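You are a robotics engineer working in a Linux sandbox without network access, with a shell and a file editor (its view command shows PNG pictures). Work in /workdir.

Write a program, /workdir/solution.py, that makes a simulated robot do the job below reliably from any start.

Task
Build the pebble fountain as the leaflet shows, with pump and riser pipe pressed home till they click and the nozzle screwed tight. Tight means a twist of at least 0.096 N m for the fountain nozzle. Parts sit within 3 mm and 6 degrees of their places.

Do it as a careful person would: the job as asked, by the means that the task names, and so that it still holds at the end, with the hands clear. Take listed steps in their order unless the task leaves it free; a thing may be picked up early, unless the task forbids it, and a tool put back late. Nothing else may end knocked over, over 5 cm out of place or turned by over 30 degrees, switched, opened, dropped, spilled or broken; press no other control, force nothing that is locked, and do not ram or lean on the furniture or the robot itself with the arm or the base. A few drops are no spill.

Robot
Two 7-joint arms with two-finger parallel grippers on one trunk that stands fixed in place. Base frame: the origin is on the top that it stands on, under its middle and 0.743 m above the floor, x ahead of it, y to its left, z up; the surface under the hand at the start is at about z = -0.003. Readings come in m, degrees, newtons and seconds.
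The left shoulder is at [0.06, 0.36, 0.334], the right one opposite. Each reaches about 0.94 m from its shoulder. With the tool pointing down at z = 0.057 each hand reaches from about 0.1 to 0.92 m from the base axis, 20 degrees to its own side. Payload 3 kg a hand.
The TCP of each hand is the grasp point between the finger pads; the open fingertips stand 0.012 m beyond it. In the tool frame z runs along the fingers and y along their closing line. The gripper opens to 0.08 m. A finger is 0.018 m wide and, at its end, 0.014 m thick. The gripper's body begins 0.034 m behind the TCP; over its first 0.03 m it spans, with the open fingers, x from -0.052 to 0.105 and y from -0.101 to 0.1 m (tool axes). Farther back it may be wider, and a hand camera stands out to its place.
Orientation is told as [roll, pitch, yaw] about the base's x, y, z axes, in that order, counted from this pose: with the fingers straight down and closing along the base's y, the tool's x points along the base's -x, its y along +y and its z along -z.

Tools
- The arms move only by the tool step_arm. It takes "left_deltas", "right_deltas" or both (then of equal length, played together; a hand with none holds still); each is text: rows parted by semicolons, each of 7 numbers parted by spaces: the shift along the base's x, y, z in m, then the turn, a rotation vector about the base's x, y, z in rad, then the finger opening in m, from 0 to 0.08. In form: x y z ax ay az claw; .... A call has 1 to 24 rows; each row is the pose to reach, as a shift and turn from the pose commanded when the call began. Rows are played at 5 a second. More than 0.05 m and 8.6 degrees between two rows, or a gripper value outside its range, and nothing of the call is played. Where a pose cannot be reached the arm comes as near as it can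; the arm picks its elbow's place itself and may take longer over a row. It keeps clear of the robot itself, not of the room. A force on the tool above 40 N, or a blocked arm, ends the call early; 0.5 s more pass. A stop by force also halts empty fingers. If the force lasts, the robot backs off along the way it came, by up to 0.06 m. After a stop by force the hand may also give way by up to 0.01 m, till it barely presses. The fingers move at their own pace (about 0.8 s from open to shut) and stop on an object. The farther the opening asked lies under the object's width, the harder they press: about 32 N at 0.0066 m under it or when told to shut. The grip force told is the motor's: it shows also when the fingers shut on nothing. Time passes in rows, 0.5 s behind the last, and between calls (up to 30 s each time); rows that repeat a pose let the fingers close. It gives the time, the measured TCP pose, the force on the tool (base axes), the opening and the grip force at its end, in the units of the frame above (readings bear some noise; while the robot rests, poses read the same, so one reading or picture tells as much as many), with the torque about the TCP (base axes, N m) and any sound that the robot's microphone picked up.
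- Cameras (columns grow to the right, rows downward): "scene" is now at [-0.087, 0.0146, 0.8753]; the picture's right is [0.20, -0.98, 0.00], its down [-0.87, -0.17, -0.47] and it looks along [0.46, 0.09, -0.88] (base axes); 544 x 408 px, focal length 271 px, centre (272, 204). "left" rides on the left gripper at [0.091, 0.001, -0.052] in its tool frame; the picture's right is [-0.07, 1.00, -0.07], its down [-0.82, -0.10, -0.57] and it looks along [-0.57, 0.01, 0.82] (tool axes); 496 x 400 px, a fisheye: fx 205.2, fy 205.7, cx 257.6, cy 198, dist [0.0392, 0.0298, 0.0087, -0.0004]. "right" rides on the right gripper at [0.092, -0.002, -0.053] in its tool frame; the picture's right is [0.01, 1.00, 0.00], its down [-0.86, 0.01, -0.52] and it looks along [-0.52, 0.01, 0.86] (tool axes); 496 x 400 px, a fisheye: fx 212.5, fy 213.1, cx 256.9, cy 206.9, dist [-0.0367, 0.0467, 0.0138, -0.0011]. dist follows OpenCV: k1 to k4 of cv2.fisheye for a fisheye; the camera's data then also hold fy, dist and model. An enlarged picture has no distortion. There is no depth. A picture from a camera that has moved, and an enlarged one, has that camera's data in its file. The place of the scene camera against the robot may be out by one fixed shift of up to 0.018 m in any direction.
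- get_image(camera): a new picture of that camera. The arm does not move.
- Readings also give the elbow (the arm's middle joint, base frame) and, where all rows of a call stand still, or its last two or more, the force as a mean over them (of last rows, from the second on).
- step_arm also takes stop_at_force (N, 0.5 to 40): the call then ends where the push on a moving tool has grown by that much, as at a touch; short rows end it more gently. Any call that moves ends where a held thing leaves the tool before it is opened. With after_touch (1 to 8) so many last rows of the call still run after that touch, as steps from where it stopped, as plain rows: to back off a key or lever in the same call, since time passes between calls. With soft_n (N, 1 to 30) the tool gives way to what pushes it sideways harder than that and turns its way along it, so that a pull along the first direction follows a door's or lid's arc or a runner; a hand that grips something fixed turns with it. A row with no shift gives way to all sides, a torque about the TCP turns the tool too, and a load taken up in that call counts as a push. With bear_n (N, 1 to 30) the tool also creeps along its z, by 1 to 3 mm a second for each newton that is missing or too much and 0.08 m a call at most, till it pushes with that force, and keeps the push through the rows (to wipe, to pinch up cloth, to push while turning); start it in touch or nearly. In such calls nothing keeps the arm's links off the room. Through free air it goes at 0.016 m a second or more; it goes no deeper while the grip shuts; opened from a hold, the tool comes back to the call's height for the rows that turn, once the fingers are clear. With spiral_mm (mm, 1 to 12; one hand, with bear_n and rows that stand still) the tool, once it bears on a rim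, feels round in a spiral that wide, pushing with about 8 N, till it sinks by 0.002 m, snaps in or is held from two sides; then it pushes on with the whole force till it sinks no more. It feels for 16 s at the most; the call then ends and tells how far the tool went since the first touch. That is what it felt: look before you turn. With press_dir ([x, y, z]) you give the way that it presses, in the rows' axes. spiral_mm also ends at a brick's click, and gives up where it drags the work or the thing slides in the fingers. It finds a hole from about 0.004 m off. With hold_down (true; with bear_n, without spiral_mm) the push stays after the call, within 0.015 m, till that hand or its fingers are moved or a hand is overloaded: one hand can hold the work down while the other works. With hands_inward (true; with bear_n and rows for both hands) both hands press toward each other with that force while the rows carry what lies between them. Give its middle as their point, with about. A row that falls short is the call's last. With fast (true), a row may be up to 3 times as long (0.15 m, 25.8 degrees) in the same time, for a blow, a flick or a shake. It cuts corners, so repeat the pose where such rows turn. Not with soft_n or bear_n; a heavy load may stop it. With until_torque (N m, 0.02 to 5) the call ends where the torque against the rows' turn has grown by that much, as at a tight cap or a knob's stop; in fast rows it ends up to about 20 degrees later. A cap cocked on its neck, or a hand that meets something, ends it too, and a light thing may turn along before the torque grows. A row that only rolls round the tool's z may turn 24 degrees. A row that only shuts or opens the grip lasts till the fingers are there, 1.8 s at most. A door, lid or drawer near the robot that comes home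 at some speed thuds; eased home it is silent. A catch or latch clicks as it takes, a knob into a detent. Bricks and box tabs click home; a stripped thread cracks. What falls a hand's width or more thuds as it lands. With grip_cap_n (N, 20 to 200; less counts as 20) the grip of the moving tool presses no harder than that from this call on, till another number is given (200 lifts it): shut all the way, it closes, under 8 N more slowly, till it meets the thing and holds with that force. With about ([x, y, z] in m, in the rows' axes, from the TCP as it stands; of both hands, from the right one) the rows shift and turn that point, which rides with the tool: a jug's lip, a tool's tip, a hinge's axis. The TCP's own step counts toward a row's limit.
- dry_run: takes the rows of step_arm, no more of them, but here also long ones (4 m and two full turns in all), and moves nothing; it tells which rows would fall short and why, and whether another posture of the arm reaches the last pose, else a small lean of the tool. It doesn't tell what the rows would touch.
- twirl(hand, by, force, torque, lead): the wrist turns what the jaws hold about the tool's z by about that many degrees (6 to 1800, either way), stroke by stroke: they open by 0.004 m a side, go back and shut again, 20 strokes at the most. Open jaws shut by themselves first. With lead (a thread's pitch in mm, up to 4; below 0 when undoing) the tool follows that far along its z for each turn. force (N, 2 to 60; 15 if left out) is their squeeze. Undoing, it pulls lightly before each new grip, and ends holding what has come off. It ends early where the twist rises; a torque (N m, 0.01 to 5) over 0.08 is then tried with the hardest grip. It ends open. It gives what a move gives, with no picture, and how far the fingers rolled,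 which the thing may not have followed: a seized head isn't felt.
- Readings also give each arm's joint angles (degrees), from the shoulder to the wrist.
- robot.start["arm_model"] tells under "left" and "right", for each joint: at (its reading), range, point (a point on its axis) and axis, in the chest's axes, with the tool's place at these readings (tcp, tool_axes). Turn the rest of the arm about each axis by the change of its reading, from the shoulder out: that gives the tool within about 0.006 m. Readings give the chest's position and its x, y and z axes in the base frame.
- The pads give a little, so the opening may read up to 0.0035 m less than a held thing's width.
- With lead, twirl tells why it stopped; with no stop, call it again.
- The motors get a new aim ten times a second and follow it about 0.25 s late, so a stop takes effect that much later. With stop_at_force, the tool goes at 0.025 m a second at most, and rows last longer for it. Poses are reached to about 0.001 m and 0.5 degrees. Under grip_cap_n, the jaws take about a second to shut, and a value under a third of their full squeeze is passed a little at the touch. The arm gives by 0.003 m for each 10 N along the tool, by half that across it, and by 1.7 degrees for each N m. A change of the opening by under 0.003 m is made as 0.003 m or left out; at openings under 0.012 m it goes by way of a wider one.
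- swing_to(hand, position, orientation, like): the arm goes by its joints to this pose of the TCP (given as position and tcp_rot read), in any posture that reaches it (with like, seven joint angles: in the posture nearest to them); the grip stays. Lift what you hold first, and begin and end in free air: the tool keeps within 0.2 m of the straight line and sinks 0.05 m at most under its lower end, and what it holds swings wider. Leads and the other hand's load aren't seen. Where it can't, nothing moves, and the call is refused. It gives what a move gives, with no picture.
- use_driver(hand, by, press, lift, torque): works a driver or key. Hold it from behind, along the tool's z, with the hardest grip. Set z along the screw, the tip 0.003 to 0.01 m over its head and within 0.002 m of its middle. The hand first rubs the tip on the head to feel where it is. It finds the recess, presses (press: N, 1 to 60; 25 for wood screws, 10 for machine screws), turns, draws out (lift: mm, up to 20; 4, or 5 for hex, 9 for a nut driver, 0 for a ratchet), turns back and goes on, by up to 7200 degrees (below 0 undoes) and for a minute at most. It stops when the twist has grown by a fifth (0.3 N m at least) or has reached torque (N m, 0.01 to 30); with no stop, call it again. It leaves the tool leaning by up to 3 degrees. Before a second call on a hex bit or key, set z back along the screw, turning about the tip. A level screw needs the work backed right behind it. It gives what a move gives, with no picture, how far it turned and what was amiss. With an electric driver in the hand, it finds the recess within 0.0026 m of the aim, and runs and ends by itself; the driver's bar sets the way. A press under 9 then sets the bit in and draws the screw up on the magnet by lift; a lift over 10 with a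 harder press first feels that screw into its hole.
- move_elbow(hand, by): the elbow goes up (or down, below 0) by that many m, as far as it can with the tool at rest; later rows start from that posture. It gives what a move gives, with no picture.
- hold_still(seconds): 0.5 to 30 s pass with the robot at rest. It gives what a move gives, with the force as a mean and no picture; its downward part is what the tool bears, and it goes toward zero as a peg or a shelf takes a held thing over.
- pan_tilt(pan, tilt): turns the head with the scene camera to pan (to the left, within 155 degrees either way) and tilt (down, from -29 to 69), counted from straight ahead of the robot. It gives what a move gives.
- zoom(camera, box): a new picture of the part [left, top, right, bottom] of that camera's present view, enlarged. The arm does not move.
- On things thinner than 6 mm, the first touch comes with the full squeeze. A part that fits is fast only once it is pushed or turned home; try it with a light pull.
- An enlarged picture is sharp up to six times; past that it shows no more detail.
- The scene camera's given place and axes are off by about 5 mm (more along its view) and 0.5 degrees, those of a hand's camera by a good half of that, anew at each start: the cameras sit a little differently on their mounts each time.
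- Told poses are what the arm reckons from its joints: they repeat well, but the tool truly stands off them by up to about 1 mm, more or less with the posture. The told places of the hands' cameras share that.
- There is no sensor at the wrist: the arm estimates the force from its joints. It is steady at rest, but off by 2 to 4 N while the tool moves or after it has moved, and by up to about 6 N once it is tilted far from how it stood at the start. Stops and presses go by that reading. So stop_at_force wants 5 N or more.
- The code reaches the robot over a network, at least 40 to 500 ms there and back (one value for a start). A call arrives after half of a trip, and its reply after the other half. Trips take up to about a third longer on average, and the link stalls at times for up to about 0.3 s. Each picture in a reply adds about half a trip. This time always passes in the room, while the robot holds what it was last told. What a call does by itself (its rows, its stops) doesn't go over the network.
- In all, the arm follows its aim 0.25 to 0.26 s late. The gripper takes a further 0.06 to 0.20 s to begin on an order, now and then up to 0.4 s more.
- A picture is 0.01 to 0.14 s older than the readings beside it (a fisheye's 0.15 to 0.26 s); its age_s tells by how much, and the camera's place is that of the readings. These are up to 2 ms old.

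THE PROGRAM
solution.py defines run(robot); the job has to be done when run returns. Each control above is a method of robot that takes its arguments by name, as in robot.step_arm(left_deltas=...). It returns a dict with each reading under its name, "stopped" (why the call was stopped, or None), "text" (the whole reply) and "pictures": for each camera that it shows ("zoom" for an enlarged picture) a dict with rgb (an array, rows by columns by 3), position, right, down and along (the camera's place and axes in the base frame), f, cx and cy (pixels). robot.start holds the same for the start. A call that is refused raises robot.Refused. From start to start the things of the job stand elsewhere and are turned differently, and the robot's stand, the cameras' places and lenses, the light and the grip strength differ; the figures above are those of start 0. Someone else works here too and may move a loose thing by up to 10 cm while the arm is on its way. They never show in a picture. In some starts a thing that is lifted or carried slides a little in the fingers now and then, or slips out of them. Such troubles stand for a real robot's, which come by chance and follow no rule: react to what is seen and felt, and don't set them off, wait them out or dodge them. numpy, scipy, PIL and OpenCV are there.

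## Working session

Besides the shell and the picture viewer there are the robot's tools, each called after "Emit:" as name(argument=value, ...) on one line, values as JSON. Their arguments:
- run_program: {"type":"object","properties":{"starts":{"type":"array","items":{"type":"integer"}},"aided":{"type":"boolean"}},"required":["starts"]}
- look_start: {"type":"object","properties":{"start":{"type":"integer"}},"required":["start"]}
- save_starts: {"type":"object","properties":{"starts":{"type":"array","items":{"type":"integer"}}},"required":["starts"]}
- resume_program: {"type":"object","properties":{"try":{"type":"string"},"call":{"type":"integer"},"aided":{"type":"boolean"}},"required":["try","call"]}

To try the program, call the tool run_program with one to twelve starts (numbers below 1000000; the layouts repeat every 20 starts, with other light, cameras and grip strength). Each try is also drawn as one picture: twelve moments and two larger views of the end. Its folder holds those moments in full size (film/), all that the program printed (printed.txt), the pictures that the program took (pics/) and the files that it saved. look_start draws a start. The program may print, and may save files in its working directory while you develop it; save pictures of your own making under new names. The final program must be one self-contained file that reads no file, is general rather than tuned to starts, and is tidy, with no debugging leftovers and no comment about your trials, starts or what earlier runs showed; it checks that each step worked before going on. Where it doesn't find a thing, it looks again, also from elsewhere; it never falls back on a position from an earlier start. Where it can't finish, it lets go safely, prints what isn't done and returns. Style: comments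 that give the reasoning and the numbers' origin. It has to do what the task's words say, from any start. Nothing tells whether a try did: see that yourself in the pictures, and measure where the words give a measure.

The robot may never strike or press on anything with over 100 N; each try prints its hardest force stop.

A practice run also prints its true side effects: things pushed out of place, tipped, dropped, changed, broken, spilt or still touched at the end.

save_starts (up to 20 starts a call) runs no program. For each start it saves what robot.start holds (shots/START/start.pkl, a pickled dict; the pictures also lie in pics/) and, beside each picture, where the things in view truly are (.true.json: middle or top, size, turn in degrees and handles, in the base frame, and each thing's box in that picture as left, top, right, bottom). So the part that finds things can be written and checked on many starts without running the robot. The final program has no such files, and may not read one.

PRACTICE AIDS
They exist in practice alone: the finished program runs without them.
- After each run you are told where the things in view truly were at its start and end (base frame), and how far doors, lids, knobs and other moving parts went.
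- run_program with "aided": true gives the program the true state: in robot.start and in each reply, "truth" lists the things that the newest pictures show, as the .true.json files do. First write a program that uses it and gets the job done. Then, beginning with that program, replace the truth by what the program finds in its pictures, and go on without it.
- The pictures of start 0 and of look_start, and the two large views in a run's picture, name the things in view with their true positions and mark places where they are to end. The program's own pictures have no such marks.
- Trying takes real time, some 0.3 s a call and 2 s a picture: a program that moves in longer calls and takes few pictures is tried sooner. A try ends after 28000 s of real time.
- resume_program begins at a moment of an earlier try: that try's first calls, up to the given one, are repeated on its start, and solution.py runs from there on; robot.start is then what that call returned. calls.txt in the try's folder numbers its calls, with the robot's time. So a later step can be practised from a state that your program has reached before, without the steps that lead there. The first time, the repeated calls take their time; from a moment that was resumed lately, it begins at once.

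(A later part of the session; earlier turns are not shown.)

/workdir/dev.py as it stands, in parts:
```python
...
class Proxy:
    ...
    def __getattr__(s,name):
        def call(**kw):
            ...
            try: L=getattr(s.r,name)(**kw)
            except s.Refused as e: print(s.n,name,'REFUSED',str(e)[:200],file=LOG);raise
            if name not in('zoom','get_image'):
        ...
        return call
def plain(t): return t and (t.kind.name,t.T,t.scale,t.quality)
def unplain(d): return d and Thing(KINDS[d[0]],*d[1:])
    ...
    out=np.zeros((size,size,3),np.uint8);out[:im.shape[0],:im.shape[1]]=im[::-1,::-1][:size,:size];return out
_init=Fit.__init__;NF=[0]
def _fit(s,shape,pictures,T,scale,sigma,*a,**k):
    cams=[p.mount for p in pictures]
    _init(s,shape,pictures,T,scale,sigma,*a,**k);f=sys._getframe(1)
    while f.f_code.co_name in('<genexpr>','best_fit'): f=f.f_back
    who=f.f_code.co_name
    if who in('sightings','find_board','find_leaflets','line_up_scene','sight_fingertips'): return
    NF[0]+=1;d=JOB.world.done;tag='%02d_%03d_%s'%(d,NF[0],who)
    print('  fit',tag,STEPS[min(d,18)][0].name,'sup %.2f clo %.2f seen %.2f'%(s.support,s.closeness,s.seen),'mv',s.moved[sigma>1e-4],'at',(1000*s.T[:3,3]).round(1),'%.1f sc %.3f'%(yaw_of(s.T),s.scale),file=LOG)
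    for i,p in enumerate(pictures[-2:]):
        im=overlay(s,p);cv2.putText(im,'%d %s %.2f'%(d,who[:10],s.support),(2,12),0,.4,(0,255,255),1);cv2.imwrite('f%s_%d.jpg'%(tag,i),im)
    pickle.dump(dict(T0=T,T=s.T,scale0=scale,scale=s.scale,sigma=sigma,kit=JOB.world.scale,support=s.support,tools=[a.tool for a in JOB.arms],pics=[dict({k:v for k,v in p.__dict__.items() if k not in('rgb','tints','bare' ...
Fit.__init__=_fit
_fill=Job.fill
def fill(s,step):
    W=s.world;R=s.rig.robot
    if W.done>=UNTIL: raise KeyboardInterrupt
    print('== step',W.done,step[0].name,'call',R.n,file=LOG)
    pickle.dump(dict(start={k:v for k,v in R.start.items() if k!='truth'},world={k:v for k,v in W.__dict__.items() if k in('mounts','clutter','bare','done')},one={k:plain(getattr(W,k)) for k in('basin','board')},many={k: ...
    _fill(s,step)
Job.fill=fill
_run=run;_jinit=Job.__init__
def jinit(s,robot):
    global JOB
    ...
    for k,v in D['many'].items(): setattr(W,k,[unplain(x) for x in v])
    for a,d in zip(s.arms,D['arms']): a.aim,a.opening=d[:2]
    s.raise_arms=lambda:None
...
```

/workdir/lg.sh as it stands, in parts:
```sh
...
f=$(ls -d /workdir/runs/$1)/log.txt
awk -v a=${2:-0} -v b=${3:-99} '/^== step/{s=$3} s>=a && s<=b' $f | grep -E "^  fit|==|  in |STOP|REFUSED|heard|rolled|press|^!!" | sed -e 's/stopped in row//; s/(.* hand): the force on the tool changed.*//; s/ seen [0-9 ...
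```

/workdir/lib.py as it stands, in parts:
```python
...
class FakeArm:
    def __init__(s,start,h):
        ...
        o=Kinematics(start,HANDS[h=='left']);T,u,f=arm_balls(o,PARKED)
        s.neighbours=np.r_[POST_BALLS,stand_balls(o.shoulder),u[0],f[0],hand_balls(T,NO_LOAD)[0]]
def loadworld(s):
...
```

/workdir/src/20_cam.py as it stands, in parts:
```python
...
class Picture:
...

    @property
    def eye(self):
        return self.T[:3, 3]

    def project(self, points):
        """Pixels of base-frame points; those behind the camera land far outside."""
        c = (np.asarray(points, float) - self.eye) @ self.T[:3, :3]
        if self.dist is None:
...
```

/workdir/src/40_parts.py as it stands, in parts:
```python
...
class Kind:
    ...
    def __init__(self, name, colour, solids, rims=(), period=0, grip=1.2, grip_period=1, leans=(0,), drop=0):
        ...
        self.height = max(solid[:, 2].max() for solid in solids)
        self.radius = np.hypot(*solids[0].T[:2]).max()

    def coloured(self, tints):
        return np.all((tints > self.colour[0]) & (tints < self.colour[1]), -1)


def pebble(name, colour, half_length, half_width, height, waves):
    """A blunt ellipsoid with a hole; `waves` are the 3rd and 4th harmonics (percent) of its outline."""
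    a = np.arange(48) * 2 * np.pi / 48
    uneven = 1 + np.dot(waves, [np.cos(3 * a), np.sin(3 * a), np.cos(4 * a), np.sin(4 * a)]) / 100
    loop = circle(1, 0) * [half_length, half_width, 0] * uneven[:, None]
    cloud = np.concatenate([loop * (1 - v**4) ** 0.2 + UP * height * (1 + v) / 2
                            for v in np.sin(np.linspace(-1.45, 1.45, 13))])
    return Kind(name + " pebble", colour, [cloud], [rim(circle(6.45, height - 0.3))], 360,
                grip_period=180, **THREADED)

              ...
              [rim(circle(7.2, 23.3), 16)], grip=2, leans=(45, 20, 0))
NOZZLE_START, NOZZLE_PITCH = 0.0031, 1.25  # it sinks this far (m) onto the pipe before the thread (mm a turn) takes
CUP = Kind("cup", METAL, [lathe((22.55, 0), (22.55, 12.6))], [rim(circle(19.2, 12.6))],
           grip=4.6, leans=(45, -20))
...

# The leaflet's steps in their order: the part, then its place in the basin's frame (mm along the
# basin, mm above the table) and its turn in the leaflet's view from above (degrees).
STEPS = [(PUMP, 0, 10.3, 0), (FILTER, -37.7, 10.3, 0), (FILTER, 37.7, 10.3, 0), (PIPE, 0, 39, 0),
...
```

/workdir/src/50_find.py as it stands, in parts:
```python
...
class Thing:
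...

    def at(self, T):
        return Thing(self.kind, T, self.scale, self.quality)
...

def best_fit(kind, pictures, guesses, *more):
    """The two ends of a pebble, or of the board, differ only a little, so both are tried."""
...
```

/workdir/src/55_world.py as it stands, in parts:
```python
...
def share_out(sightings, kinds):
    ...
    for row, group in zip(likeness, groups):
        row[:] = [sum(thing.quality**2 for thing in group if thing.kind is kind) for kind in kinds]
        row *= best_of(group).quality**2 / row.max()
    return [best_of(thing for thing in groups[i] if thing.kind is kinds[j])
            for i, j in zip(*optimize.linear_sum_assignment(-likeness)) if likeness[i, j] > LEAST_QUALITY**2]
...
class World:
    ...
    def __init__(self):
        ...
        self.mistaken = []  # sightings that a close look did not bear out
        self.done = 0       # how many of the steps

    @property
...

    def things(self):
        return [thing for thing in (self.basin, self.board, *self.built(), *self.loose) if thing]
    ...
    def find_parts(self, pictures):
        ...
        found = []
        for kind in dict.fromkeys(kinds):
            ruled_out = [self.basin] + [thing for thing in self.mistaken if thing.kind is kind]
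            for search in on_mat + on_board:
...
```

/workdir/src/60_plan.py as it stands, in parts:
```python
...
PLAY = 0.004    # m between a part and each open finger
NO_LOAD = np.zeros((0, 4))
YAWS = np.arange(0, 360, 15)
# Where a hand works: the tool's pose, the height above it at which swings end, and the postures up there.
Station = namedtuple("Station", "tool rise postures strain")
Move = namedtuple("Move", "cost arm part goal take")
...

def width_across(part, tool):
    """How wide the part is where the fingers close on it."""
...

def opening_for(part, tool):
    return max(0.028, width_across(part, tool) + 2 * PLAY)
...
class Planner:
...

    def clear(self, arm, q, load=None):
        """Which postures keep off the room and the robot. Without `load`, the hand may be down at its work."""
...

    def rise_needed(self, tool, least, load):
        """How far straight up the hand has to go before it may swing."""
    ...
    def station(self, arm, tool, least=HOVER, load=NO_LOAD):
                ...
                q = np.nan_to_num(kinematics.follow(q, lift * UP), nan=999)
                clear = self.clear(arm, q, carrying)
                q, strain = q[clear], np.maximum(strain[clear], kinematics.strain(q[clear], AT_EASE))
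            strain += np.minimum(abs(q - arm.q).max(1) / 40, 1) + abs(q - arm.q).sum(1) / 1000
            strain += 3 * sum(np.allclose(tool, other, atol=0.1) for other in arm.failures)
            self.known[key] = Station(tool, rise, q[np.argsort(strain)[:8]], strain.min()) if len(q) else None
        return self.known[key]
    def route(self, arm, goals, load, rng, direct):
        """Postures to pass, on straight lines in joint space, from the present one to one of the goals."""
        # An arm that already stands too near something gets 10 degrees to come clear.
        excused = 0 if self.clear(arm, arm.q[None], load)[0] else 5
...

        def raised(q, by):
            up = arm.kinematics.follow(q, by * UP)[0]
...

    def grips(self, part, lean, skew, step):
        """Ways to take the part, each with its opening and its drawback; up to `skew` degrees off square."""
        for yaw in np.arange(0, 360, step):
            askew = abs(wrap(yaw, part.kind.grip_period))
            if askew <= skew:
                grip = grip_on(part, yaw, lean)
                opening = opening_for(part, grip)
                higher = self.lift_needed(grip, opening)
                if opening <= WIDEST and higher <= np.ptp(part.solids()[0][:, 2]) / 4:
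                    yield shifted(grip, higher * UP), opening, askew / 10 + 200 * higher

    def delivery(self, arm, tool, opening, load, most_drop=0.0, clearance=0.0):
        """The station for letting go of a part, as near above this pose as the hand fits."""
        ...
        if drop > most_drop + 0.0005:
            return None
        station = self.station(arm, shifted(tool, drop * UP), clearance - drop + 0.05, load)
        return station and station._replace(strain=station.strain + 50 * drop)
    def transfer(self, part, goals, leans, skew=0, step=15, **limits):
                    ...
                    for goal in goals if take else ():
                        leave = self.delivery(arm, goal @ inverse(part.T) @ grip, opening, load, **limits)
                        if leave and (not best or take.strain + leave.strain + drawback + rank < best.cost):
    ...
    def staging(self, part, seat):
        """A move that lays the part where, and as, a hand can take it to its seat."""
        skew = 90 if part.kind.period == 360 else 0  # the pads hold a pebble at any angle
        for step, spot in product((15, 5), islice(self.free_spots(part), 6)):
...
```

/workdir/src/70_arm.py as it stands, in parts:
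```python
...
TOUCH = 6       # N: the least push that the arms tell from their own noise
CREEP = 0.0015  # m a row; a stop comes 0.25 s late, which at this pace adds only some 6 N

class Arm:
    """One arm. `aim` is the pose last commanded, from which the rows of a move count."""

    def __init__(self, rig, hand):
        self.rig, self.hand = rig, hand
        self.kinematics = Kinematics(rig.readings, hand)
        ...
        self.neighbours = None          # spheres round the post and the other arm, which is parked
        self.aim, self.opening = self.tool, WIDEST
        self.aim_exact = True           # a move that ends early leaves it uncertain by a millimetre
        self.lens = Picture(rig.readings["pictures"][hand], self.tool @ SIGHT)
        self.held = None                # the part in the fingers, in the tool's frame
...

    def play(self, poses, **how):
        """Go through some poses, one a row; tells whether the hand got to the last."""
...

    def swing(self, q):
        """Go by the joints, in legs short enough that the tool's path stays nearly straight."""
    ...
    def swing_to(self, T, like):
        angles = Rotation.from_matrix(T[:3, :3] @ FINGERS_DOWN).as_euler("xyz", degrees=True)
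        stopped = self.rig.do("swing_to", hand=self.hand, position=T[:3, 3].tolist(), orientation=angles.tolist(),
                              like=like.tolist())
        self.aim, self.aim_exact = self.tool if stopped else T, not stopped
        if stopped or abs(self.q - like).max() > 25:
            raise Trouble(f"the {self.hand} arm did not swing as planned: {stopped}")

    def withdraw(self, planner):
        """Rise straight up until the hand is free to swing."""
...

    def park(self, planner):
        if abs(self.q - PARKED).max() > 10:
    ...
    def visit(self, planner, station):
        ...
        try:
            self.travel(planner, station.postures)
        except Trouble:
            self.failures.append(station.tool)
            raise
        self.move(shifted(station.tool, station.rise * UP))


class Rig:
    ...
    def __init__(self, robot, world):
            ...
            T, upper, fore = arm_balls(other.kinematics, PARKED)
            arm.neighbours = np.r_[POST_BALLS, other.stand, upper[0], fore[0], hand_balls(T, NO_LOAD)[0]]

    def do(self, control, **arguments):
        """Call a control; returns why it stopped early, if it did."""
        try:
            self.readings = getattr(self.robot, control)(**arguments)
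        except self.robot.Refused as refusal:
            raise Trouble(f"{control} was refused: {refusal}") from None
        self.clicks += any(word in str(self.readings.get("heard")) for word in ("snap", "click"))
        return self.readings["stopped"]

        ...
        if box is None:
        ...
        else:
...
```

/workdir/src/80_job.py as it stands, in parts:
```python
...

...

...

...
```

```bash
cd /workdir && cp -r src src.bak1 && cat > tmp/e.py <<'E'
from ed import *
import re
# ---- arm
between('70','    """One arm. `aim`','\n    def __init__(self, rig, hand)','''    """One arm. Its moves count from the measured pose, so each makes up for what the last one fell short."""
''')
between('70',"        self.aim, self.opening = self.tool, WIDEST","        self.lens =","        self.opening = WIDEST\n")
between('70',"    def play(self","    def swing(self, q)",'''    def do(self, control, **arguments):
        stopped = self.rig.do(control, **arguments)
        if self.held and self.width < EMPTY:
            kind, self.held = self.held.kind, None
            self.rig.world.fallen.add(kind)
            raise Trouble(f"the {kind.name} slipped out of the fingers")
        return stopped

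    def play(self, poses, **how):
        """Go through some poses, one a row; tells whether the hand got to the last."""
        start = self.tool
        rows = [[*(T - start)[:3, 3], *rotvec(T[:3, :3] @ start[:3, :3].T), self.opening] for T in poses]
        text = "; ".join(" ".join(f"{value:.5f}" for value in row) for row in rows)
        stopped = self.do("step_arm", **{self.hand + "_deltas": text}, **how)
        return not stopped and np.linalg.norm((poses[-1] - self.tool)[:3, 3]) < 0.005

    def glide(self, T, step=0.025, rest=0, **how):
        """Go straight to a pose at `step` m a row, then stay for `rest` rows."""
        start = self.tool
        shift, twist = (T - start)[:3, 3], rotvec(T[:3, :3] @ start[:3, :3].T)
        count = 1 + int(max(np.linalg.norm(shift) / step, np.linalg.norm(twist) / 0.1))
        poses = [pose(start[:3, 3] + share * shift, from_rotvec(share * twist) @ start[:3, :3])
                 for share in np.arange(1, count + 1) / count] + [T] * rest
        return all(self.play(poses[k:k + 24], **how) for k in range(0, len(poses), 24))

    def move(self, T, **how):
        """A glide through free air. It ends at rest, since pictures are a quarter of a second old."""
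        if not self.glide(T, rest=3, **how) and (self.rig.readings["stopped"] or not self.glide(T, rest=3, **how)):
            self.failures.append(T)
            raise Trouble(f"the {self.hand} hand fell short: {self.rig.readings['stopped']}")

    def rise(self, by):
        self.move(shifted(self.tool, by * UP), step=0.01)

    def above(self, T):
        return (self.tool - T)[2, 3]

    def jaws(self, opening):
        self.opening = opening
        self.play([self.tool] * 6)

    def push(self, force):
        """Press straight down with that force, then ease off.

        The arm gives by 0.4 mm a newton. Aiming no deeper keeps the palm off a part that slides in the fingers."""
        self.glide(shifted(self.tool, -(0.002 + 0.0004 * force) * UP), 0.0007, stop_at_force=force)
        for _ in range(8):
            if self.reading("contact_force")[2] > TOUCH:
                self.play([shifted(self.tool, 0.002 * UP)])

''')
between('70','        stopped = self.rig.do("swing_to"',"        if stopped or abs(self.q",'''        stopped = self.do("swing_to", hand=self.hand, position=T[:3, 3].tolist(), orientation=angles.tolist(),
                          like=like.tolist())
''')
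between('70',"    def withdraw(self","    def park(self",'''    def withdraw(self, planner, least=0.0):
        """Rise straight up until the hand is free to swing."""
        rise = planner.rise_needed(self.tool, least, self.load)
        if rise > 0.007:
            self.glide(shifted(self.tool, rise * UP))

    def travel(self, planner, goals):
        """Swing to one of some postures. If that fails, start higher up and go another way."""
        held = self.held
        for attempt in range(5):
            self.withdraw(planner, 0.08 * (attempt > 0 and self.tool[2, 3] < 0.4))
            try:
                for q in planner.route(self, goals, self.load, self.rig.random, direct=attempt < 2):
                    self.swing(q)
                return
            except Trouble:
                if attempt == 4 or held is not self.held:
                    raise

''')
sub('70','''        try:
            self.travel(planner, station.postures)
        except Trouble:
            self.failures.append(station.tool)
            raise
''','''        held = self.held
        try:
            self.travel(planner, station.postures)
        except Trouble:
            if held is self.held:
                self.failures.append(station.tool)
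            raise
''')
sub('70',"CREEP = 0.0015 ","EMPTY = 0.004   # m: fingers that are shut further than this hold nothing\nCREEP = 0.0015 ")
sub('70',"            arm.neighbours = np.r_[POST_BALLS, other.stand, upper[0], fore[0], hand_balls(T, NO_LOAD)[0]]\n",
"            parked = np.r_[other.stand, upper[0], fore[0], hand_balls(T, NO_LOAD)[0]]\n            arm.neighbours = np.r_[POST_BALLS, parked + [0, 0, 0, KEEP_OFF]]\n")
sub('lib.py',"np.r_[POST_BALLS,stand_balls(o.shoulder),u[0],f[0],hand_balls(T,NO_LOAD)[0]]","np.r_[POST_BALLS,np.r_[stand_balls(o.shoulder),u[0],f[0],hand_balls(T,NO_LOAD)[0]]+[0,0,0,KEEP_OFF]]")
# ---- planner
sub('60',"NO_LOAD = np","KEEP_OFF = 0.023  # m: dry runs show that the robot stops about so far from its own body\nNO_LOAD = np")
between('60',"    def clear(self","    def rise_needed",'''    def margins(self, arm, q, load=None):
        """For each posture: whether it keeps off the room, and what it has to spare to its joints' ends and the robot.

        Without `load`, the hand may be down at its work."""
        T, upper, fore = arm_balls(arm.kinematics, q)
        hand = hand_balls(T, NO_LOAD if load is None else load)
        links = np.concatenate([upper, fore], 1)
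        gaps = np.c_[gap(links, arm.neighbours), gap(hand, arm.stand), gap(fore, arm.stand), gap(hand, upper)]
        spare = np.c_[(arm.kinematics.slack(q) - 4) / 200, gap(hand, arm.neighbours), gaps - KEEP_OFF]
        return self.aloft(links) & (load is None or self.aloft(hand)), spare

''')
sub('60',"                clear = self.clear(arm, q, carrying)\n","                clear, spare = self.margins(arm, q, carrying)\n                clear &= np.all(spare > 0, 1)\n")
between('60',"        # An arm that already stands","        def raised(q",'''        # An arm that already stands too near something in the room gets 10 degrees to come clear.
        clear_now, spare_now = self.margins(arm, arm.q[None], load)
        excused, least = 0 if clear_now[0] else 5, np.minimum(spare_now - 0.003, 0)

        def passable(path):
            legs = [np.linspace(a, b, 2 + int(abs(b - a).max() / 2))[1:] for a, b in zip(path, path[1:])]
            clear, spare = self.margins(arm, np.concatenate(legs), load)
            return clear[excused:].all() and np.all(spare > least)

''')
sub('60',"strain += 3 * sum(np.allclose(tool, other, atol=0.1) for other in arm.failures)","strain += 4 * sum(np.allclose(tool[:2], T[:2], atol=[0.3] * 3 + [0.03]) for T in arm.failures)")
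between('60',"def width_across","def opening_for",'''def tips_height(tool):
    return apply(tool, rectangle(FINGER_HALF_WIDTH, 0, FINGER_TIP))[:, 2].min()


def width_across(part, tool):
    """How wide the part is where the fingers close on it."""
    cloud = np.concatenate([solid for solid in part.solids() if solid[:, 2].max() > tips_height(tool)]) - tool[:3, 3]
    contour = along_loop(cloud[cv2.convexHull(np.float32(1000 * cloud[:, :2]), returnPoints=False)[:, 0]], 100, UP)[0]
    closing = tool[:3, 1]
    return np.ptp(contour[abs(contour @ np.cross(closing, UP)) < FINGER_HALF_WIDTH + 0.002] @ closing)


''')
between('60',"    def grips(self","    def delivery(self",'''    def grips(self, part, lean, skew, step):
        """Ways to take the part, each with its opening and its drawback; up to `skew` degrees off square."""
        for yaw in np.arange(0, 360, step):
            askew, grip = abs(wrap(yaw, part.kind.whole.grip_period)), grip_on(part.whole, yaw, lean)
            # On a part that lies on its side, only some of them come from above with the fingers level.
            if askew <= skew and abs(grip[2, 1]) < 0.06 and grip[2, 2] < -0.6:
                opening = opening_for(part, grip)
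                higher = self.lift_needed(grip, opening)
                if opening <= WIDEST and higher <= np.ptp(part.solids()[0][:, 2]) / 4:
                    yield shifted(grip, higher * UP), opening, askew / 10 + 200 * higher

''')
sub('60',"goal @ inverse(part.T) @ grip","goal @ inverse(part.whole.T) @ grip")
between('60',"        skew = 90 if part","        return None\n",'''        kind = part.kind.whole
        skew = 90 if kind.period == 360 else 0  # a pebble has no flat sides that would turn it square
        leans, drop = ((0, 10, -10, 20, -20, 30, 45), 0) if kind is part.kind else (part.kind.leans, MOST_FALL)
        for step, spot in product((15, 5), islice(self.free_spots(part), 6)):
            for yaw in (0, 90, 45, -45, -90, 135, -135, 180)[:8 * kind.period // 360 or 1]:
                staged = Thing(kind, upright(spot, yaw_of(seat.T) + yaw), part.scale)
                move = self.fitting(staged, seat) and self.transfer(
                    part, equivalents(staged), leans, skew, step, most_drop=drop)
                if move:
                    return move
''')
sub('60',"NO_LOAD = np","MOST_FALL = 0.012  # m that a part may be let fall on the mat, if the hand can go no lower\nNO_LOAD = np")
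# ---- kinds on their sides
sub('40','''        self.radius = np.hypot(*solids[0].T[:2]).max()
''','''        self.radius = np.hypot(*solids[0].T[:2]).max()
        self.whole, self.lie, self.sides = self, np.eye(4), []

    def can_tip(self, *turns):
        """Add the ways in which it can lie on its side after a fall, each as a sort of its own."""
        for yaw in turns:
            R = turn([0, 1, 0], 90) @ turn(UP, yaw)
            solids = sorted((solid @ R.T for solid in self.solids), key=lambda solid: -np.ptp(solid, axis=0).prod())
            shift = -np.array([solids[0][:, 0].mean(), 0, solids[0][:, 2].min()])
            # Leans count against the part's own axis, so 90 degrees is an upright hand.
            side = Kind(self.name, self.colour.T, [solid + shift for solid in solids],
                        period=360 if len(solids) > 1 else 180, leans=(60, 75, 45, 90, -60, -75, -45))
            side.whole, side.lie = self, pose(shift, R)
            self.sides.append(side)
''')
sub('40',"\n# The leaflet's steps",'''for sort in (PUMP, FILTER, PIPE, RING, NOZZLE, LIGHT):
    sort.can_tip(*((0, 90) if sort.period else (0,)))

# The leaflet's steps''')
sub('50','''    def at(self, T):''','''    @property
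    def whole(self):
        """The same thing as the upright sort, whichever side it lies on."""
        lie = self.kind.lie
        return Thing(self.kind.whole, self.T @ pose(lie[:3, 3] * self.scale / 1000, lie[:3, :3]), self.scale, self.quality)

    def at(self, T):''')
sub('55',"for thing in group if thing.kind is kind)","for thing in group if thing.kind.whole is kind)")
sub('55',"if thing.kind is kinds[j])","if thing.kind.whole is kinds[j])")
sub('55',"        self.done = 0       # how many of the steps\n","        self.fallen = set()  # the kinds that may lie on their side\n        self.done = 0       # how many of the steps\n")
sub('55',"        for kind in dict.fromkeys(kinds):\n","        sides = [side for kind in kinds if kind in self.fallen for side in kind.sides]\n        for kind in dict.fromkeys(kinds + sides):\n")
sub('55',"if thing.kind is kind]","if thing.kind.whole is kind.whole]")
# ---- job
f='/workdir/src/80_job.py';s=open(f).read();s=s.replace('arm.aim','arm.tool');open(f,'w').write(s)
between('80',"    def examine(self","    # ---- fitting it",'''    def examine(self, arm, part):
        """Settle from close by that the part is what it seemed, and just how it lies."""
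        world, whole, fits = self.world, part.kind.whole, []
        picture = arm.picture(surround(part, 0.015), [world.basin] + world.built())
        for kind in [whole] + whole.sides * (whole in world.fallen):
            turned, tipped = bool(kind.period), kind is not whole
            guess = match_near(kind.shape, part, picture, 12, turned * (8 if kind is part.kind else kind.period // 2))
            fit = best_fit(kind, [picture], [guess], part.scale, doubt(3, 0.5 + 3 * tipped, yaw=3 * turned), 2)
            fits.append((fit.closeness, fit, kind))
        _, fit, part.kind = max(fits, key=first)
        if fit.support < 0.3:
            world.mistaken.append(part)
            raise Trouble(f"the {whole.name} is not where it seemed to be")
        part.T, part.quality = pose([*fit.T[:2, 3], part.place[2]], fit.T[:3, :3]), CLOSE_UP

    def take(self, move):
        """Come down on a part, shut the fingers, see how it lies between them, and lift it."""
        arm, part, grip = move.arm, move.part, move.take.tool
        kind = part.kind
        arm.opening = opening_for(part, grip)
        arm.move(shifted(grip, arm.above(grip) * UP))
        arm.move(shifted(grip, (part.top - tips_height(grip) + 0.012) * UP))
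        if not arm.glide(grip, 0.003, stop_at_force=TOUCH) and arm.above(grip) > 0.003:
            arm.failures.append(grip)
            raise Trouble(f"the fingers met something beside the {kind.name}")
        arm.jaws(0)
        narrowest = np.ptp(kind.solids[kind is PIPE][:, :2], axis=0).min() * part.scale / 1000
        if not narrowest - 0.004 < arm.width < width_across(part, grip) + 0.002:
            arm.jaws(opening_for(part, grip))
            raise Trouble(f"the fingers did not close on the {kind.name}")
        # The jaws centre the part, and turn one that lay askew.
        picture, turned = arm.picture(surround(part, 0.006)), bool(kind.period)
        askew = abs(wrap(yaw_of(grip) - yaw_of(part.T), kind.grip_period))
        guesses = [part.T, match_near(kind.shape, part, picture, 3 + askew / 10, round(askew) * turned)]
        sigma = doubt(2, 0.8, kind.whole is PIPE, 2 * turned, size=0.4)
        fit = closest(Fit(kind.shape, [picture], T, part.scale, sigma, 2) for T in guesses)
        arm.held = Thing(kind, inverse(arm.tool) @ fit.T, fit.scale).whole
        self.world.loose.remove(part)
        arm.rise(0.04)

    def check_hold(self, arm):
        """See whether the part still lies in the fingers as it did. It may have slid down, or turned between the pads."""
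        part, kind = arm.part(arm.tool), arm.held.kind
        picture, turned = arm.picture(surround(part, 0.01)), bool(kind.period)
        fit = Fit(kind.shape, [picture], part.T, part.scale, doubt(1, 0.3, kind is PIPE, turned), 1)
        pivots = [arm.tool @ pose(rotation=turn([0, 1, 0], angle)) @ arm.held.T for angle in (0, -7, 7)]
        slid = closest(Fit(kind.shape, [picture], shifted(T, -down * UP), part.scale, doubt(2, 2, 2, 2 * turned), 2)
                       for T in pivots for down in np.arange(0, part.top - tips_height(arm.tool), 0.004)[:9])
        if slid.closeness > fit.closeness + 0.08:  # its further freedoms alone gain up to that
            fit = slid
        print(f"  hold {kind.name}: sup {fit.support:.2f} clo {fit.closeness:.2f} slid {fit is slid} {slid.closeness:.2f} by {1000 * (fit.T - part.T)[:3, 3]} {np.degrees(rotvec(fit.T[:3, :3] @ part.T[:3, :3].T))}", file=LOG); record(fit, 'hold')  #DEV
        if fit.support < 0.25:
            raise Trouble(f"the {kind.name} has shifted in the fingers")
        arm.held.T = inverse(arm.tool) @ fit.T

    def feel_down(self, arm, home, depth, end):
        """Go down to `end` above a pose, most slowly from `depth` on; returns how far above it the hand got.

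        The joints stick a little, so it goes in legs, each of which takes out the last one's error."""
        arm.move(shifted(home, arm.above(home) * UP))
        for height, step in ((depth + 0.01, 0.005), (depth + 0.003, 0.004), (max(end, depth - 0.014), CREEP),
                             (end + 0.004, 0.004), (end, CREEP)):
            if height < arm.above(home) - 0.0007:
                if not arm.glide(shifted(home, height * UP), step, stop_at_force=TOUCH):
                    break
        return arm.above(home)

    def let_go(self, arm):
        part = arm.part(arm.tool)
        arm.held = None
        arm.jaws(min(WIDEST, max(arm.width + 2 * PLAY, 0.028)))
        return part

    def lay_down(self, arm, goals):
        """Set the held part on the table in one of these poses."""
        planner, opening = self.planner(), arm.width + 2 * PLAY
        stations = (planner.delivery(arm, T @ inverse(arm.held.T), opening, arm.load, MOST_FALL + 0.004) for T in goals)
        station = easiest(islice(filter(None, stations), 12), f"put the {arm.held.kind.name} down")
        arm.visit(planner, station)
        arm.move(shifted(station.tool, 0.045 * UP))
        self.feel_down(arm, station.tool, 0.006, -0.002)
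        part = self.let_go(arm)
        self.world.loose.append(Thing(part.kind, upright([*part.place[:2], self.world.table], yaw_of(part.T)),
                                      self.world.scale, SURE + 0.01))
        arm.rise(0.05)

''')
sub('80','''def nearest_turn''','''def easiest(stations, purpose):
    station = min(filter(None, stations), key=lambda station: station.strain, default=None)
    if not station:
        raise Trouble(f"there is no way to {purpose}")
    return station


def nearest_turn''')
between('50',"def best_fit",None,'''def closest(fits):
    return max(fits, key=lambda fit: fit.closeness)


def best_fit(kind, pictures, guesses, *more):
    """The two ends of a pebble, or of the board, differ only a little, so both are tried."""
    ways = (0, 180) if kind.period == 360 else (0,)
    return closest(Fit(kind.shape, pictures, T @ upright([0, 0, 0], way), *more) for T in guesses for way in ways)
''')
sub('60','Station = namedtuple("Station", "tool rise postures strain")','Station = namedtuple("Station", "arm tool rise postures strain")')
sub('60',"Station(tool, rise,","Station(arm, tool, rise,")
between('80',"        views = []\n","    def stand_clear",'''        views = []
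        # The deck fits the basin to half a degree, so it is moved aside till the basin's rim shows as well.
        radii = (0.12, 0.14) if seat.kind is DECK else (0.03, 0.045, 0.06, 0.08, 0.1)
        for offset in np.concatenate([circle(radius, 0, 12) for radius in radii]):
            tool = shifted(above, offset)
            view = arm.view_from(tool)
            view.screens += arm.part(tool).boxes()
            shown = view.shows(spot + circle(0.012 if thing.kind is PIPE else 0.028, 0, 24)).mean()
            if planner.can_sidestep(arm, above, offset):
                views.append((shown - 3 * np.linalg.norm(offset), offset))
        pair = max(combinations(views, 2), default=[(0, 0 * UP)],
                   key=lambda pair: pair[0][0] + pair[1][0] + min(0.6, 10 * np.linalg.norm(pair[0][1] - pair[1][1])))
        pictures, wide = [], []
        arm.move(above)
        for _, offset in pair:
            arm.move(shifted(above, offset))
            radius = {PIPE: 0.02, BASIN: 0.06, DECK: 0.075}.get(thing.kind, 0.04)
            pictures.append(arm.picture(spot + circle(radius, 0), others + [arm.part(arm.tool)]))
            if seat.kind is DECK:
                wide.append(arm.picture(surround(basin, 0.01), [arm.part(arm.tool)]))
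        guesses = [thing.T] + [match_near(shape, thing, picture, 6) for picture in pictures]
        sigma = doubt(across=3, height=1, yaw=2 * (thing.kind is BASIN))
        fit = closest(Fit(shape, pictures, T, thing.scale, sigma, 1.5) for T in guesses)
        record(fit, 'seat')  #DEV
        if fit.support < 0.3:
            raise Trouble(f"the seat of the {seat.kind.name} is not where it was")
        correction = fit.T @ inverse(thing.T)
        turned = Fit(BASIN.shape, wide, basin.T, basin.scale, doubt(2, 1, yaw=1), 2).moved[5] if wide else 0
        return seat.at(correction @ seat.T @ upright([0, 0, 0], turned)), apply(correction, spot)[2]

    def insert(self, arm, seat):
        """Bring the held part down into its seat, or onto the pipe as far as the hand can follow."""
        kind, planner, opening = seat.kind, self.planner(), arm.width + 2 * PLAY
        limits = planner.limits(seat)
        limits["most_drop"] += 0.004
        arm.visit(planner, easiest((planner.delivery(arm, T @ inverse(arm.held.T), opening, arm.load, **limits)
                                    for T in equivalents(seat)), f"fit the {kind.name} as it is held"))
        for peck in PECKS:
            self.check_hold(arm)
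            found, mouth = self.measure_seat(arm, planner, seat)
            yaw = yaw_of(arm.part(arm.tool).T)
            home = nearest_turn(found, yaw) @ inverse(arm.held.T)
            home = shifted(home, turn(UP, yaw_of(home)) @ [*peck, 0] / 1000)
            depth, short = mouth - found.place[2], 0.0
            if kind in SHALLOW:
                # It enters by less than the cameras can tell, so it first feels the mouth's height beside the seat.
                depth = self.feel_down(arm, shifted(home, 0.0075 * home[:3, 1]), depth, depth - 0.005)
                short = depth - SHALLOW[kind]
                arm.rise(0.012)
            elif kind.drop:
                short = planner.lift_needed(nearest_turn(seat, yaw) @ inverse(arm.held.T), opening)
            left = self.feel_down(arm, home, depth, short - 0.0015 * (not kind.drop))
            print(f"  in {kind.name}: left {1000 * left:.1f} short {1000 * short:.1f} depth {1000 * depth:.1f} off {1000 * (found.place - seat.place)} err {1000 * (arm.tool - home)[:2, 3]} {np.degrees(rotvec(arm.tool[:3, :3] @ home[:3, :3].T))}", file=LOG)  #DEV
            if left < short + min(0.004, 0.55 * (depth - short)):
                return
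            arm.rise(max(0, limits["clearance"] - left) + 0.02)
        raise Trouble(f"the {kind.name} does not go into its seat")

    def press_home(self, arm, seat, clicks_before):
        """Push fits take up to 25 N. That is about all the pads can hold, so last they bear on the part's shoulder."""
        for k, force in enumerate((18, 30, 33, 33)):
            if self.rig.clicks > clicks_before:
                break
            if k == 2:
                self.let_go(arm)
                arm.rise(seat.solids()[-1][:, 2].min() + 0.004 - tips_height(arm.tool))
                arm.jaws(0)
                arm.held = seat.at(inverse(arm.tool) @ seat.T)
            arm.push(force)
        if self.rig.clicks == clicks_before:
            raise Trouble(f"the {seat.kind.name} did not click")

    def fill(self, seat):
        """Do one step of the leaflet."""
        world = self.world
        parts = [part for part in world.loose if part.kind.whole is seat.kind]
        for _ in range(8):
            move, direct = self.plan(seat, parts)
            arm, part, planner, grip = move.arm, move.part, self.planner(leave_out=move.part), move.take.tool
            parts = [part]
            if part.quality < CLOSE_UP or not np.allclose(arm.tool[:2], grip[:2], atol=[0.15] * 3 + [0.025]):
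                arm.opening = WIDEST
                arm.visit(planner, move.take)
                self.check_neighbours(arm)
                arm.move(shifted(grip, max(HOVER, planner.lift_needed(grip, WIDEST) + 0.02) * UP))
                self.examine(arm, part)
                continue
            self.take(move)
            if direct:
                break
            self.lay_down(arm, equivalents(seat.at(move.goal)))
            parts = world.loose[-1:]
        else:
            raise Trouble(f"no hand gets a good hold of the {seat.kind.name}")
        clicks = self.rig.clicks
        self.insert(arm, seat)
        if seat.kind in (PUMP, PIPE):
            self.press_home(arm, seat, clicks)
        self.let_go(arm)
        world.done += 1
        arm.rise(0.05)

    # ---- finishing a step

    def tighten(self, seat):
        """Screw the nozzle down from above until the twist is reached."""
        planner, pipe = self.planner(), self.world.fitted(PIPE)
        nozzle = seat.at(upright([*seat.place[:2], pipe.top - SHALLOW[NOZZLE]]))
        station = easiest((planner.station(arm, grip_on(nozzle, yaw, 0), 0.03) for arm in self.arms for yaw in YAWS),
                          "turn the nozzle")
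        arm = station.arm
        arm.opening = opening_for(nozzle, station.tool)
        arm.visit(planner, station)
        picture = arm.picture(surround(nozzle, 0.015))
        guesses = [match_near(NOZZLE.shape, thing, picture, 6) for thing in (nozzle, seat)]
        fit = best_fit(NOZZLE, [picture], guesses, nozzle.scale, doubt(3, 1), 2)
        if fit.support < 0.3:
            self.world.take_back()
            raise Trouble("the nozzle did not stay on the pipe")
        grip = shifted(station.tool, fit.T[:3, 3] - nozzle.place)
        self.feel_down(arm, grip, 0.003, 0)
        for torque in TIGHT:
            stopped = self.rig.do("twirl", hand=arm.hand, by=720, force=20, torque=torque, lead=NOZZLE_PITCH)
            if stopped:
                break
        arm.opening, sunk = arm.width, -arm.above(station.tool)
        arm.rise(0.04)
        if "torque asked" not in str(stopped) or sunk < 0.003:
            raise Trouble(f"the nozzle is not tight: {stopped}")

    def measure_lie(self, seat):
        """How far a part on the pipe stands above its seat (mm), and how far it is turned from it."""
        basin, planner = self.world.basin, self.planner()
        for arm in sorted(self.arms, key=lambda arm: np.linalg.norm(arm.tool[:3, 3] - seat.place)):
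            if self.look_at(arm, planner, seat.place, 0.3, 35):
                picture = arm.picture(surround(basin, 0.01), [self.world.fitted(PIPE)])
                base = Fit(BASIN.shape, [picture], basin.T, basin.scale, doubt(2, 2, yaw=1), 3).T
                seat = seat.at(base @ inverse(basin.T) @ seat.T)
                if seat.kind is not DECK:
                    picture = arm.picture(surround(seat, 0.02), [self.world.fitted(PIPE)])
                guesses = [match_near(seat.kind.shape, seat.at(shifted(seat.T, up * UP)), picture, 2, turned)
                           for up, turned in ((0, 0), (0, 40), (0.005, 4), (0.01, 4))]
                fit = closest(Fit(seat.kind.shape, [picture], T, seat.scale, doubt(2, 3, yaw=3), 2) for T in guesses)
                record(fit, 'lie'); print(f"  in lie {1000 * (fit.T - seat.T)[:3, 3]} {wrap(yaw_of(fit.T) - yaw_of(seat.T), 360):.2f}", file=LOG)  #DEV
                if fit.support > 0.3:
                    return 1000 * (fit.T - seat.T)[2, 3], wrap(yaw_of(fit.T) - yaw_of(seat.T), 360)
        raise Trouble(f"the {seat.kind.name} is not to be seen on the pipe")

    def drag_round(self, part, end, turns):
        """Turn a part on the pipe through some angles, with the shut fingers resting on one of its ends."""
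        planner = self.planner()
        body = part.kind.solids[0] * part.scale / 1000
        spot = apply(part.T, [0.72 * end * body[:, 0].max(), 0, body[:, 2].max()])
        tools = (pose(spot, tool_axes(yaw, lean)) for lean in (0, -25, 45, 60) for yaw in YAWS[::2])
        tools = [shifted(T, (spot[2] - tips_height(T)) * UP) for T in tools]
        station = easiest((planner.station(arm, T, 0.03) for T in tools for arm in self.arms
                           if all(planner.lift_needed(shifted(T, by), 0) < 0.002 for by in circle(0.005, 0, 6))),
                          f"turn the {part.kind.name}")
        arm = station.arm
        arm.opening = 0
        arm.visit(planner, station)
        self.feel_down(arm, station.tool, 0.006, -0.006)
        resting = shifted(arm.tool, -0.0015 * UP)  # about 4 N
        angles = np.interp(np.linspace(-0.3, len(turns), 20), np.arange(len(turns) + 1), [0, *turns])
        arm.play([part.T @ upright([0, 0, 0], angle) @ inverse(part.T) @ resting for angle in angles])
        arm.rise(0.04)

    def true_up(self, seat):
        """See that the deck has sunk into the basin, or that a pebble points the right way; else help it."""
        for end in (1, -1, 1, -1, 0):
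            high, askew = self.measure_lie(seat)
            if high < 4 and abs(askew) < 3:
                return
            if end:
                part = seat.at(seat.T @ upright([0, 0, high / 1000], askew))
                self.drag_round(part, end, np.array([0, 1.5, -1.5, 0] if seat.kind is DECK else [0]) - askew)
        raise Trouble(f"the {seat.kind.name} does not sit right")

    def finish(self, seat):
        if seat.kind is NOZZLE:
            self.tighten(seat)
        elif seat.kind.drop and seat.kind.period:
            self.true_up(seat)

    # ---- all of it

    def free_hands(self):
        for arm in self.arms:
            if arm.held:
                self.world.fallen.add(arm.held.kind)
                spots = self.planner().free_spots(arm.held)
                self.lay_down(arm, (upright(spot, yaw) for spot in spots for yaw in YAWS[::2]))

    def build(self):
        """Go through the steps. After any trouble, look over the whole table again."""
        world, surveyed, tries = self.world, False, 0
        while world.checked < len(STEPS) and tries < TRIES:
            try:
                if not surveyed:
                    self.free_hands()
                    self.survey()
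                    surveyed = True
                seat = world.seated(STEPS[world.checked])
                if world.done == world.checked:
                    self.fill(seat)
                self.finish(seat)
                world.checked, tries = world.done, 0
            except Trouble as trouble:
                print(trouble)
                print('!!', trouble, file=LOG)  #DEV
                surveyed, tries = False, tries + 1

''')
between('80',"    def stand_clear",None,'''    def stand_clear(self):
        for arm, _ in product(self.arms, range(3)):
            try:
                self.free_hands()
                arm.park(self.planner())
            except Trouble as trouble:
                print(trouble)


def run(robot):
    job = Job(robot)
    job.build()
    if job.world.basin:
        job.stand_clear()
    undone = [step[0].name for step in STEPS[job.world.checked:]]
    print("Not done: " + ", ".join(undone) if undone else "The fountain is built.")
''')
sub('80','''                arm.park(planner)
        pictures''','''                arm.park(planner)
        else:
            self.raise_arms()
        pictures''')
sub('80',"        thing, shape, mouth = self.landmark(seat)\n","        basin, (thing, shape, mouth) = self.world.basin, self.landmark(seat)\n")
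sub('80',"next(thing for thing in world.built() if thing.kind is DECK), DECK.shape, seat.place[2] + 0.004","world.fitted(DECK), DECK.shape, seat.place[2] + SHALLOW[CUP]")
sub('80','''        raise Trouble(f"no {seat.kind.name} "''','''        self.world.mistaken.clear()
        self.world.fallen.add(seat.kind)
        raise Trouble(f"no {seat.kind.name} "''')
sub('80',"        _, fit, part.kind = max(fits, key=first)\n","        _, fit, part.kind = max(fits, key=first)\n        record(fit, 'examine%d' % ([whole] + whole.sides).index(part.kind))  #DEV\n")
sub('80',"        arm.held = Thing(kind, inverse(arm.tool)","        record(fit, 'take')  #DEV\n        arm.held = Thing(kind, inverse(arm.tool)")
sub('80',"        if fit.support < 0.3:\n            self.world.take_back()","        record(fit, 'tighten')  #DEV\n        if fit.support < 0.3:\n            self.world.take_back()")
sub('80',"        if len(pictures) < 4 or","        record(fit, 'calibrate'); print('  mount', 1000 * pictures[0].mount[:3, 3], file=LOG)  #DEV\n        if len(pictures) < 4 or")
between('40',"NOZZLE_START, NOZZLE_PITCH","CUP = Kind","NOZZLE_PITCH = 1.25\n")
sub('40',"for sort in (PUMP","SHALLOW = {NOZZLE: 0.0031, CUP: 0.004}  # m that they sink: onto the pipe till the thread takes, into the deck's rings\nfor sort in (PUMP")
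sub('55',"        self.done = 0       # how many of the steps\n","        self.done = self.checked = 0  # how many parts have been put in, and how many steps are finished\n")
sub('55',"    def things(self):",'''    def fitted(self, kind):
        return next(thing for thing in self.built() if thing.kind is kind)

    def take_back(self):
        """The last part is not in after all."""
        self.done -= 1
        self.fallen.add(STEPS[self.done][0])

    def things(self):''')
# ---- dev
between('dev.py',"_init=Fit.__init__","_run=run",'''_init=Fit.__init__;NF=[0]
def _fit(s,shape,pictures,T,scale,sigma,*a,**k):
    s.dev=[p.mount for p in pictures],T,scale,sigma;_init(s,shape,pictures,T,scale,sigma,*a,**k)
def record(s,who):
    cams,T,scale,sigma=s.dev;pictures=s.pictures
    NF[0]+=1;d=JOB.world.checked;tag='%02d_%03d_%s'%(d,NF[0],who)
    print('  fit',tag,STEPS[min(d,18)][0].name,'sup %.2f/%.2f'%(s.support,s.closeness),'mv',s.moved[sigma>1e-4].round(1),'at',(1000*s.T[:3,3]).round(1),'%.1f sc %.3f'%(yaw_of(s.T),s.scale),file=LOG)
    for i,p in enumerate(pictures[-2:]):
        im=overlay(s,p);cv2.putText(im,'%d %s %.2f'%(d,who[:10],s.support),(2,12),0,.4,(0,255,255),1);cv2.imwrite('f%s_%d.jpg'%(tag,i),im)
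    pickle.dump(dict(T0=T,T=s.T,scale0=scale,scale=s.scale,sigma=sigma,kit=JOB.world.scale,support=s.support,tools=[a.tool for a in JOB.arms],pics=[dict({k:v for k,v in p.__dict__.items() if k not in('rgb','tints','bare','robot')},mount=c,rgb=cv2.imencode('.jpg',p.rgb,[1,97,7,0x111111])[1]) for p,c in zip(pictures,cams)]),open('f%s.pkl'%tag,'wb'))
Fit.__init__=_fit
_fill=Job.fill
def dump(s,name):
    W=s.world;R=s.rig.robot
    pickle.dump(dict(start={k:v for k,v in R.start.items() if k!='truth'},world={k:v for k,v in W.__dict__.items() if k in('mounts','clutter','bare','done','checked')},fallen=[k.name for k in W.fallen],one={k:plain(getattr(W,k)) for k in('basin','board')},many={k:[plain(t) for t in getattr(W,k)] for k in('loose','leaflets','mistaken')},mat=s.mat,arms=[(a.tool,a.opening,a.q,plain(a.held)) for a in s.arms]),open('%s%d.pkl'%(name,R.n),'wb'))
def fill(s,seat):
    W=s.world;dump(s,'s')
    if W.done>=UNTIL: raise KeyboardInterrupt
    print('== step',W.done,seat.kind.name,'call',s.rig.robot.n,'cpu %.0f'%time.process_time(),'loose',len(W.loose),file=LOG)
    try: _fill(s,seat)
    except Trouble: dump(s,'t');raise
Job.fill=fill
''')
sub('dev.py',"def plain(t): return t and (t.kind.name,t.T,t.scale,t.quality)","KINDS.update({k.name+str(i):v for k in list(KINDS.values()) for i,v in enumerate(k.sides)})\ndef plain(t): return t and ([n for n,k in KINDS.items() if k is t.kind][0],t.T,t.scale,t.quality)")
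sub('dev.py',"    for a,d in zip(s.arms,D['arms']): a.aim,a.opening=d[:2]","    for a,d in zip(s.arms,D['arms']): a.opening=d[1]\n    W.fallen={KINDS[n] for n in D['fallen']}")
sub('dev.py',"print(s.n,name,'REFUSED',str(e)[:200],file=LOG)","print(s.n,name,'REFUSED',str(e)[:40],kw.get('hand'),[a.q.tolist() for a in JOB.arms if a.hand==kw.get('hand')],np.round(kw.get('like',0),1).tolist(),file=LOG)")
E
./py tmp/e.py; grep -n "aim" src/*.py; grep -n "def yaw_of" -A3 src/10_kin.py; sed -i 's/^  fit|==|  in /^  fit|==|  hold|  in /' lg.sh; sed -i 's/| sed -e/| grep -v "_hold " | sed -e/; s/|press|/|push|/' lg.sh; ./build.sh "TRIES=3"; timeout 550 ./py t8.py 2>&1 | cut -c1-170
```

```text
src/30_fit.py:124:    """How far a first guess may be out, in mm, degrees and percent; for the mount: shift, aim and roll."""
src/80_job.py:93:        """Views of the basin from all round give the camera's true aim, the table's height and the kit's size."""
65:def yaw_of(T):
66-    return np.degrees(np.arctan2(T[1, 0], T[0, 0]))
67-
68-
40 8s l0:5 l0:6 l0:13 l0:4 l45:7 l45:7 l45:5 l45:6 l45:4 r20:7 l20:6 l20:7 r45:5 r45:7 l45:4 l45:5 l45:5 l45:5 l45:4
41 14s r0:6 r0:4 r0:6 l0:5 l45:8 r45:7 l45:7 Sl0:9 l45:4 l45:5 l45:4 Sl45:15 l45:6 Sl20:15 l45:4 l45:5 l45:5 l45:5 l45:4
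42 13s l0:5 Sl10:13 Sr45:20 l0:4 l45:8 r45:8 l45:5 r45:9 l45:4 r45:4 l45:5 l20:6 l45:4 l45:5 l45:4 l20:6 l45:7 r45:5 r45:5
43 11s l0:5 r0:5 r0:6 l0:5 r45:7 Sr0:6 l45:6 r45:6 r45:5 r45:7 r45:4 r45:5 r45:4 l20:6 r45:4 r45:4 r45:5 r45:4 Sr10:7
45 13s r0:5 Sr0:6 Sr45:11 l0:4 l45:7 l45:8 l45:10 r45:5 l45:4 r45:5 l45:4 Sr30:14 l45:4 l45:5 l45:4 r45:6 l45:5 l45:5 Sr0:7
46 10s r0:5 r0:5 r0:5 l0:4 l45:7 r45:7 l45:5 r45:5 l45:4 r45:5 l45:4 r45:5 l45:4 l20:5 l45:4 l45:6 l45:5 l45:6 r45:5
44 38s r0:9 Sl0:5 XXfilt l0:8 r45:9 r45:7 l45:5 r45:7 l20:10 l45:6 l45:5 Sl45:15 l45:9 Sr20:18 l45:4 l45:5 XXcup r20:6 l20:12
47 15s Sl10:12 l0:5 r0:5 l0:4 l45:7 Sl20:9 l45:6 Sl0:4 l20:8 l45:5 l20:7 Sl0:10 l45:4 r45:7 l45:4 l45:6 r45:5 l45:5 r45:5
48 11s r0:5 l0:5 Sl10:17 l0:4 l45:7 r45:8 l45:5 Sr10:10 l45:4 l45:8 l45:5 r45:7 l45:5 r45:6 l45:4 l45:5 l45:4 l45:5 r45:5
49 11s r0:5 Sl0:5 Sr10:7 l0:4 l45:7 r45:7 l45:6 Sl0:6 l45:5 Sr10:11 l45:5 l20:7 l45:4 l45:6 l45:5 r45:5 l45:6 r45:4 r45:6
52 14s l0:6 Sl45:14 Sl10:8 l0:6 l45:8 Sl10:9 l45:5 r45:5 l45:4 Sl20:15 l45:5 l45:5 r45:5 l45:5 l45:4 l45:6 l45:5 l45:6 l45:5
53 14s r0:6 Sl10:10 Sl20:12 l0:5 l45:9 l45:9 l45:5 Sl30:13 l45:5 Sl0:8 l20:6 r45:5 r45:7 r45:5 l45:4 r45:6 l45:5 r45:6 Sr0:4
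55 12s Sr10:12 l0:5 Sl10:7 r0:4 r45:7 r45:10 r45:5 r45:5 r45:4 r45:7 r45:6 r45:5 l20:7 r45:6 r45:4 r45:6 r45:4 r45:5 r45:4
54 17s Sr30:12 r0:4 Sr10:9 l0:4 l45:7 Sl20:11 l45:5 r45:6 l45:4 l45:6 l45:5 l45:6 Sr20:10 r20:6 Sl30:9 r45:6 l45:5 l45:5 r45:5
57 8s r0:4 l0:5 l0:5 l0:4 l45:7 l45:7 l45:6 r45:7 l45:5 l45:5 l45:6 l45:4 l20:5 l45:6 l20:6 r45:5 l45:5 r45:5 l45:5
56 15s r0:5 r0:11 l0:5 l0:5 r45:8 Sr10:18 l45:5 Sr10:17 l45:5 r45:6 r45:4 r45:6 l45:4 r45:6 r45:5 l20:7 r45:5 r45:5 r45:5
58 20s r0:5 r0:5 l0:5 l0:4 l45:7 r45:8 l45:6 Sl45:17 l45:4 l45:6 l20:6 r45:6 l45:7 r45:6 l45:4 l45:5 Sl20:9 l45:4 r45:5
59 16s r0:4 r0:4 Sr30:13 l0:4 l45:7 Sl0:4 l45:5 r45:5 l45:4 r20:8 l45:4 l45:4 l45:5 Sl20:14 r0:6 r45:6 l45:4 r45:5 l45:5
```

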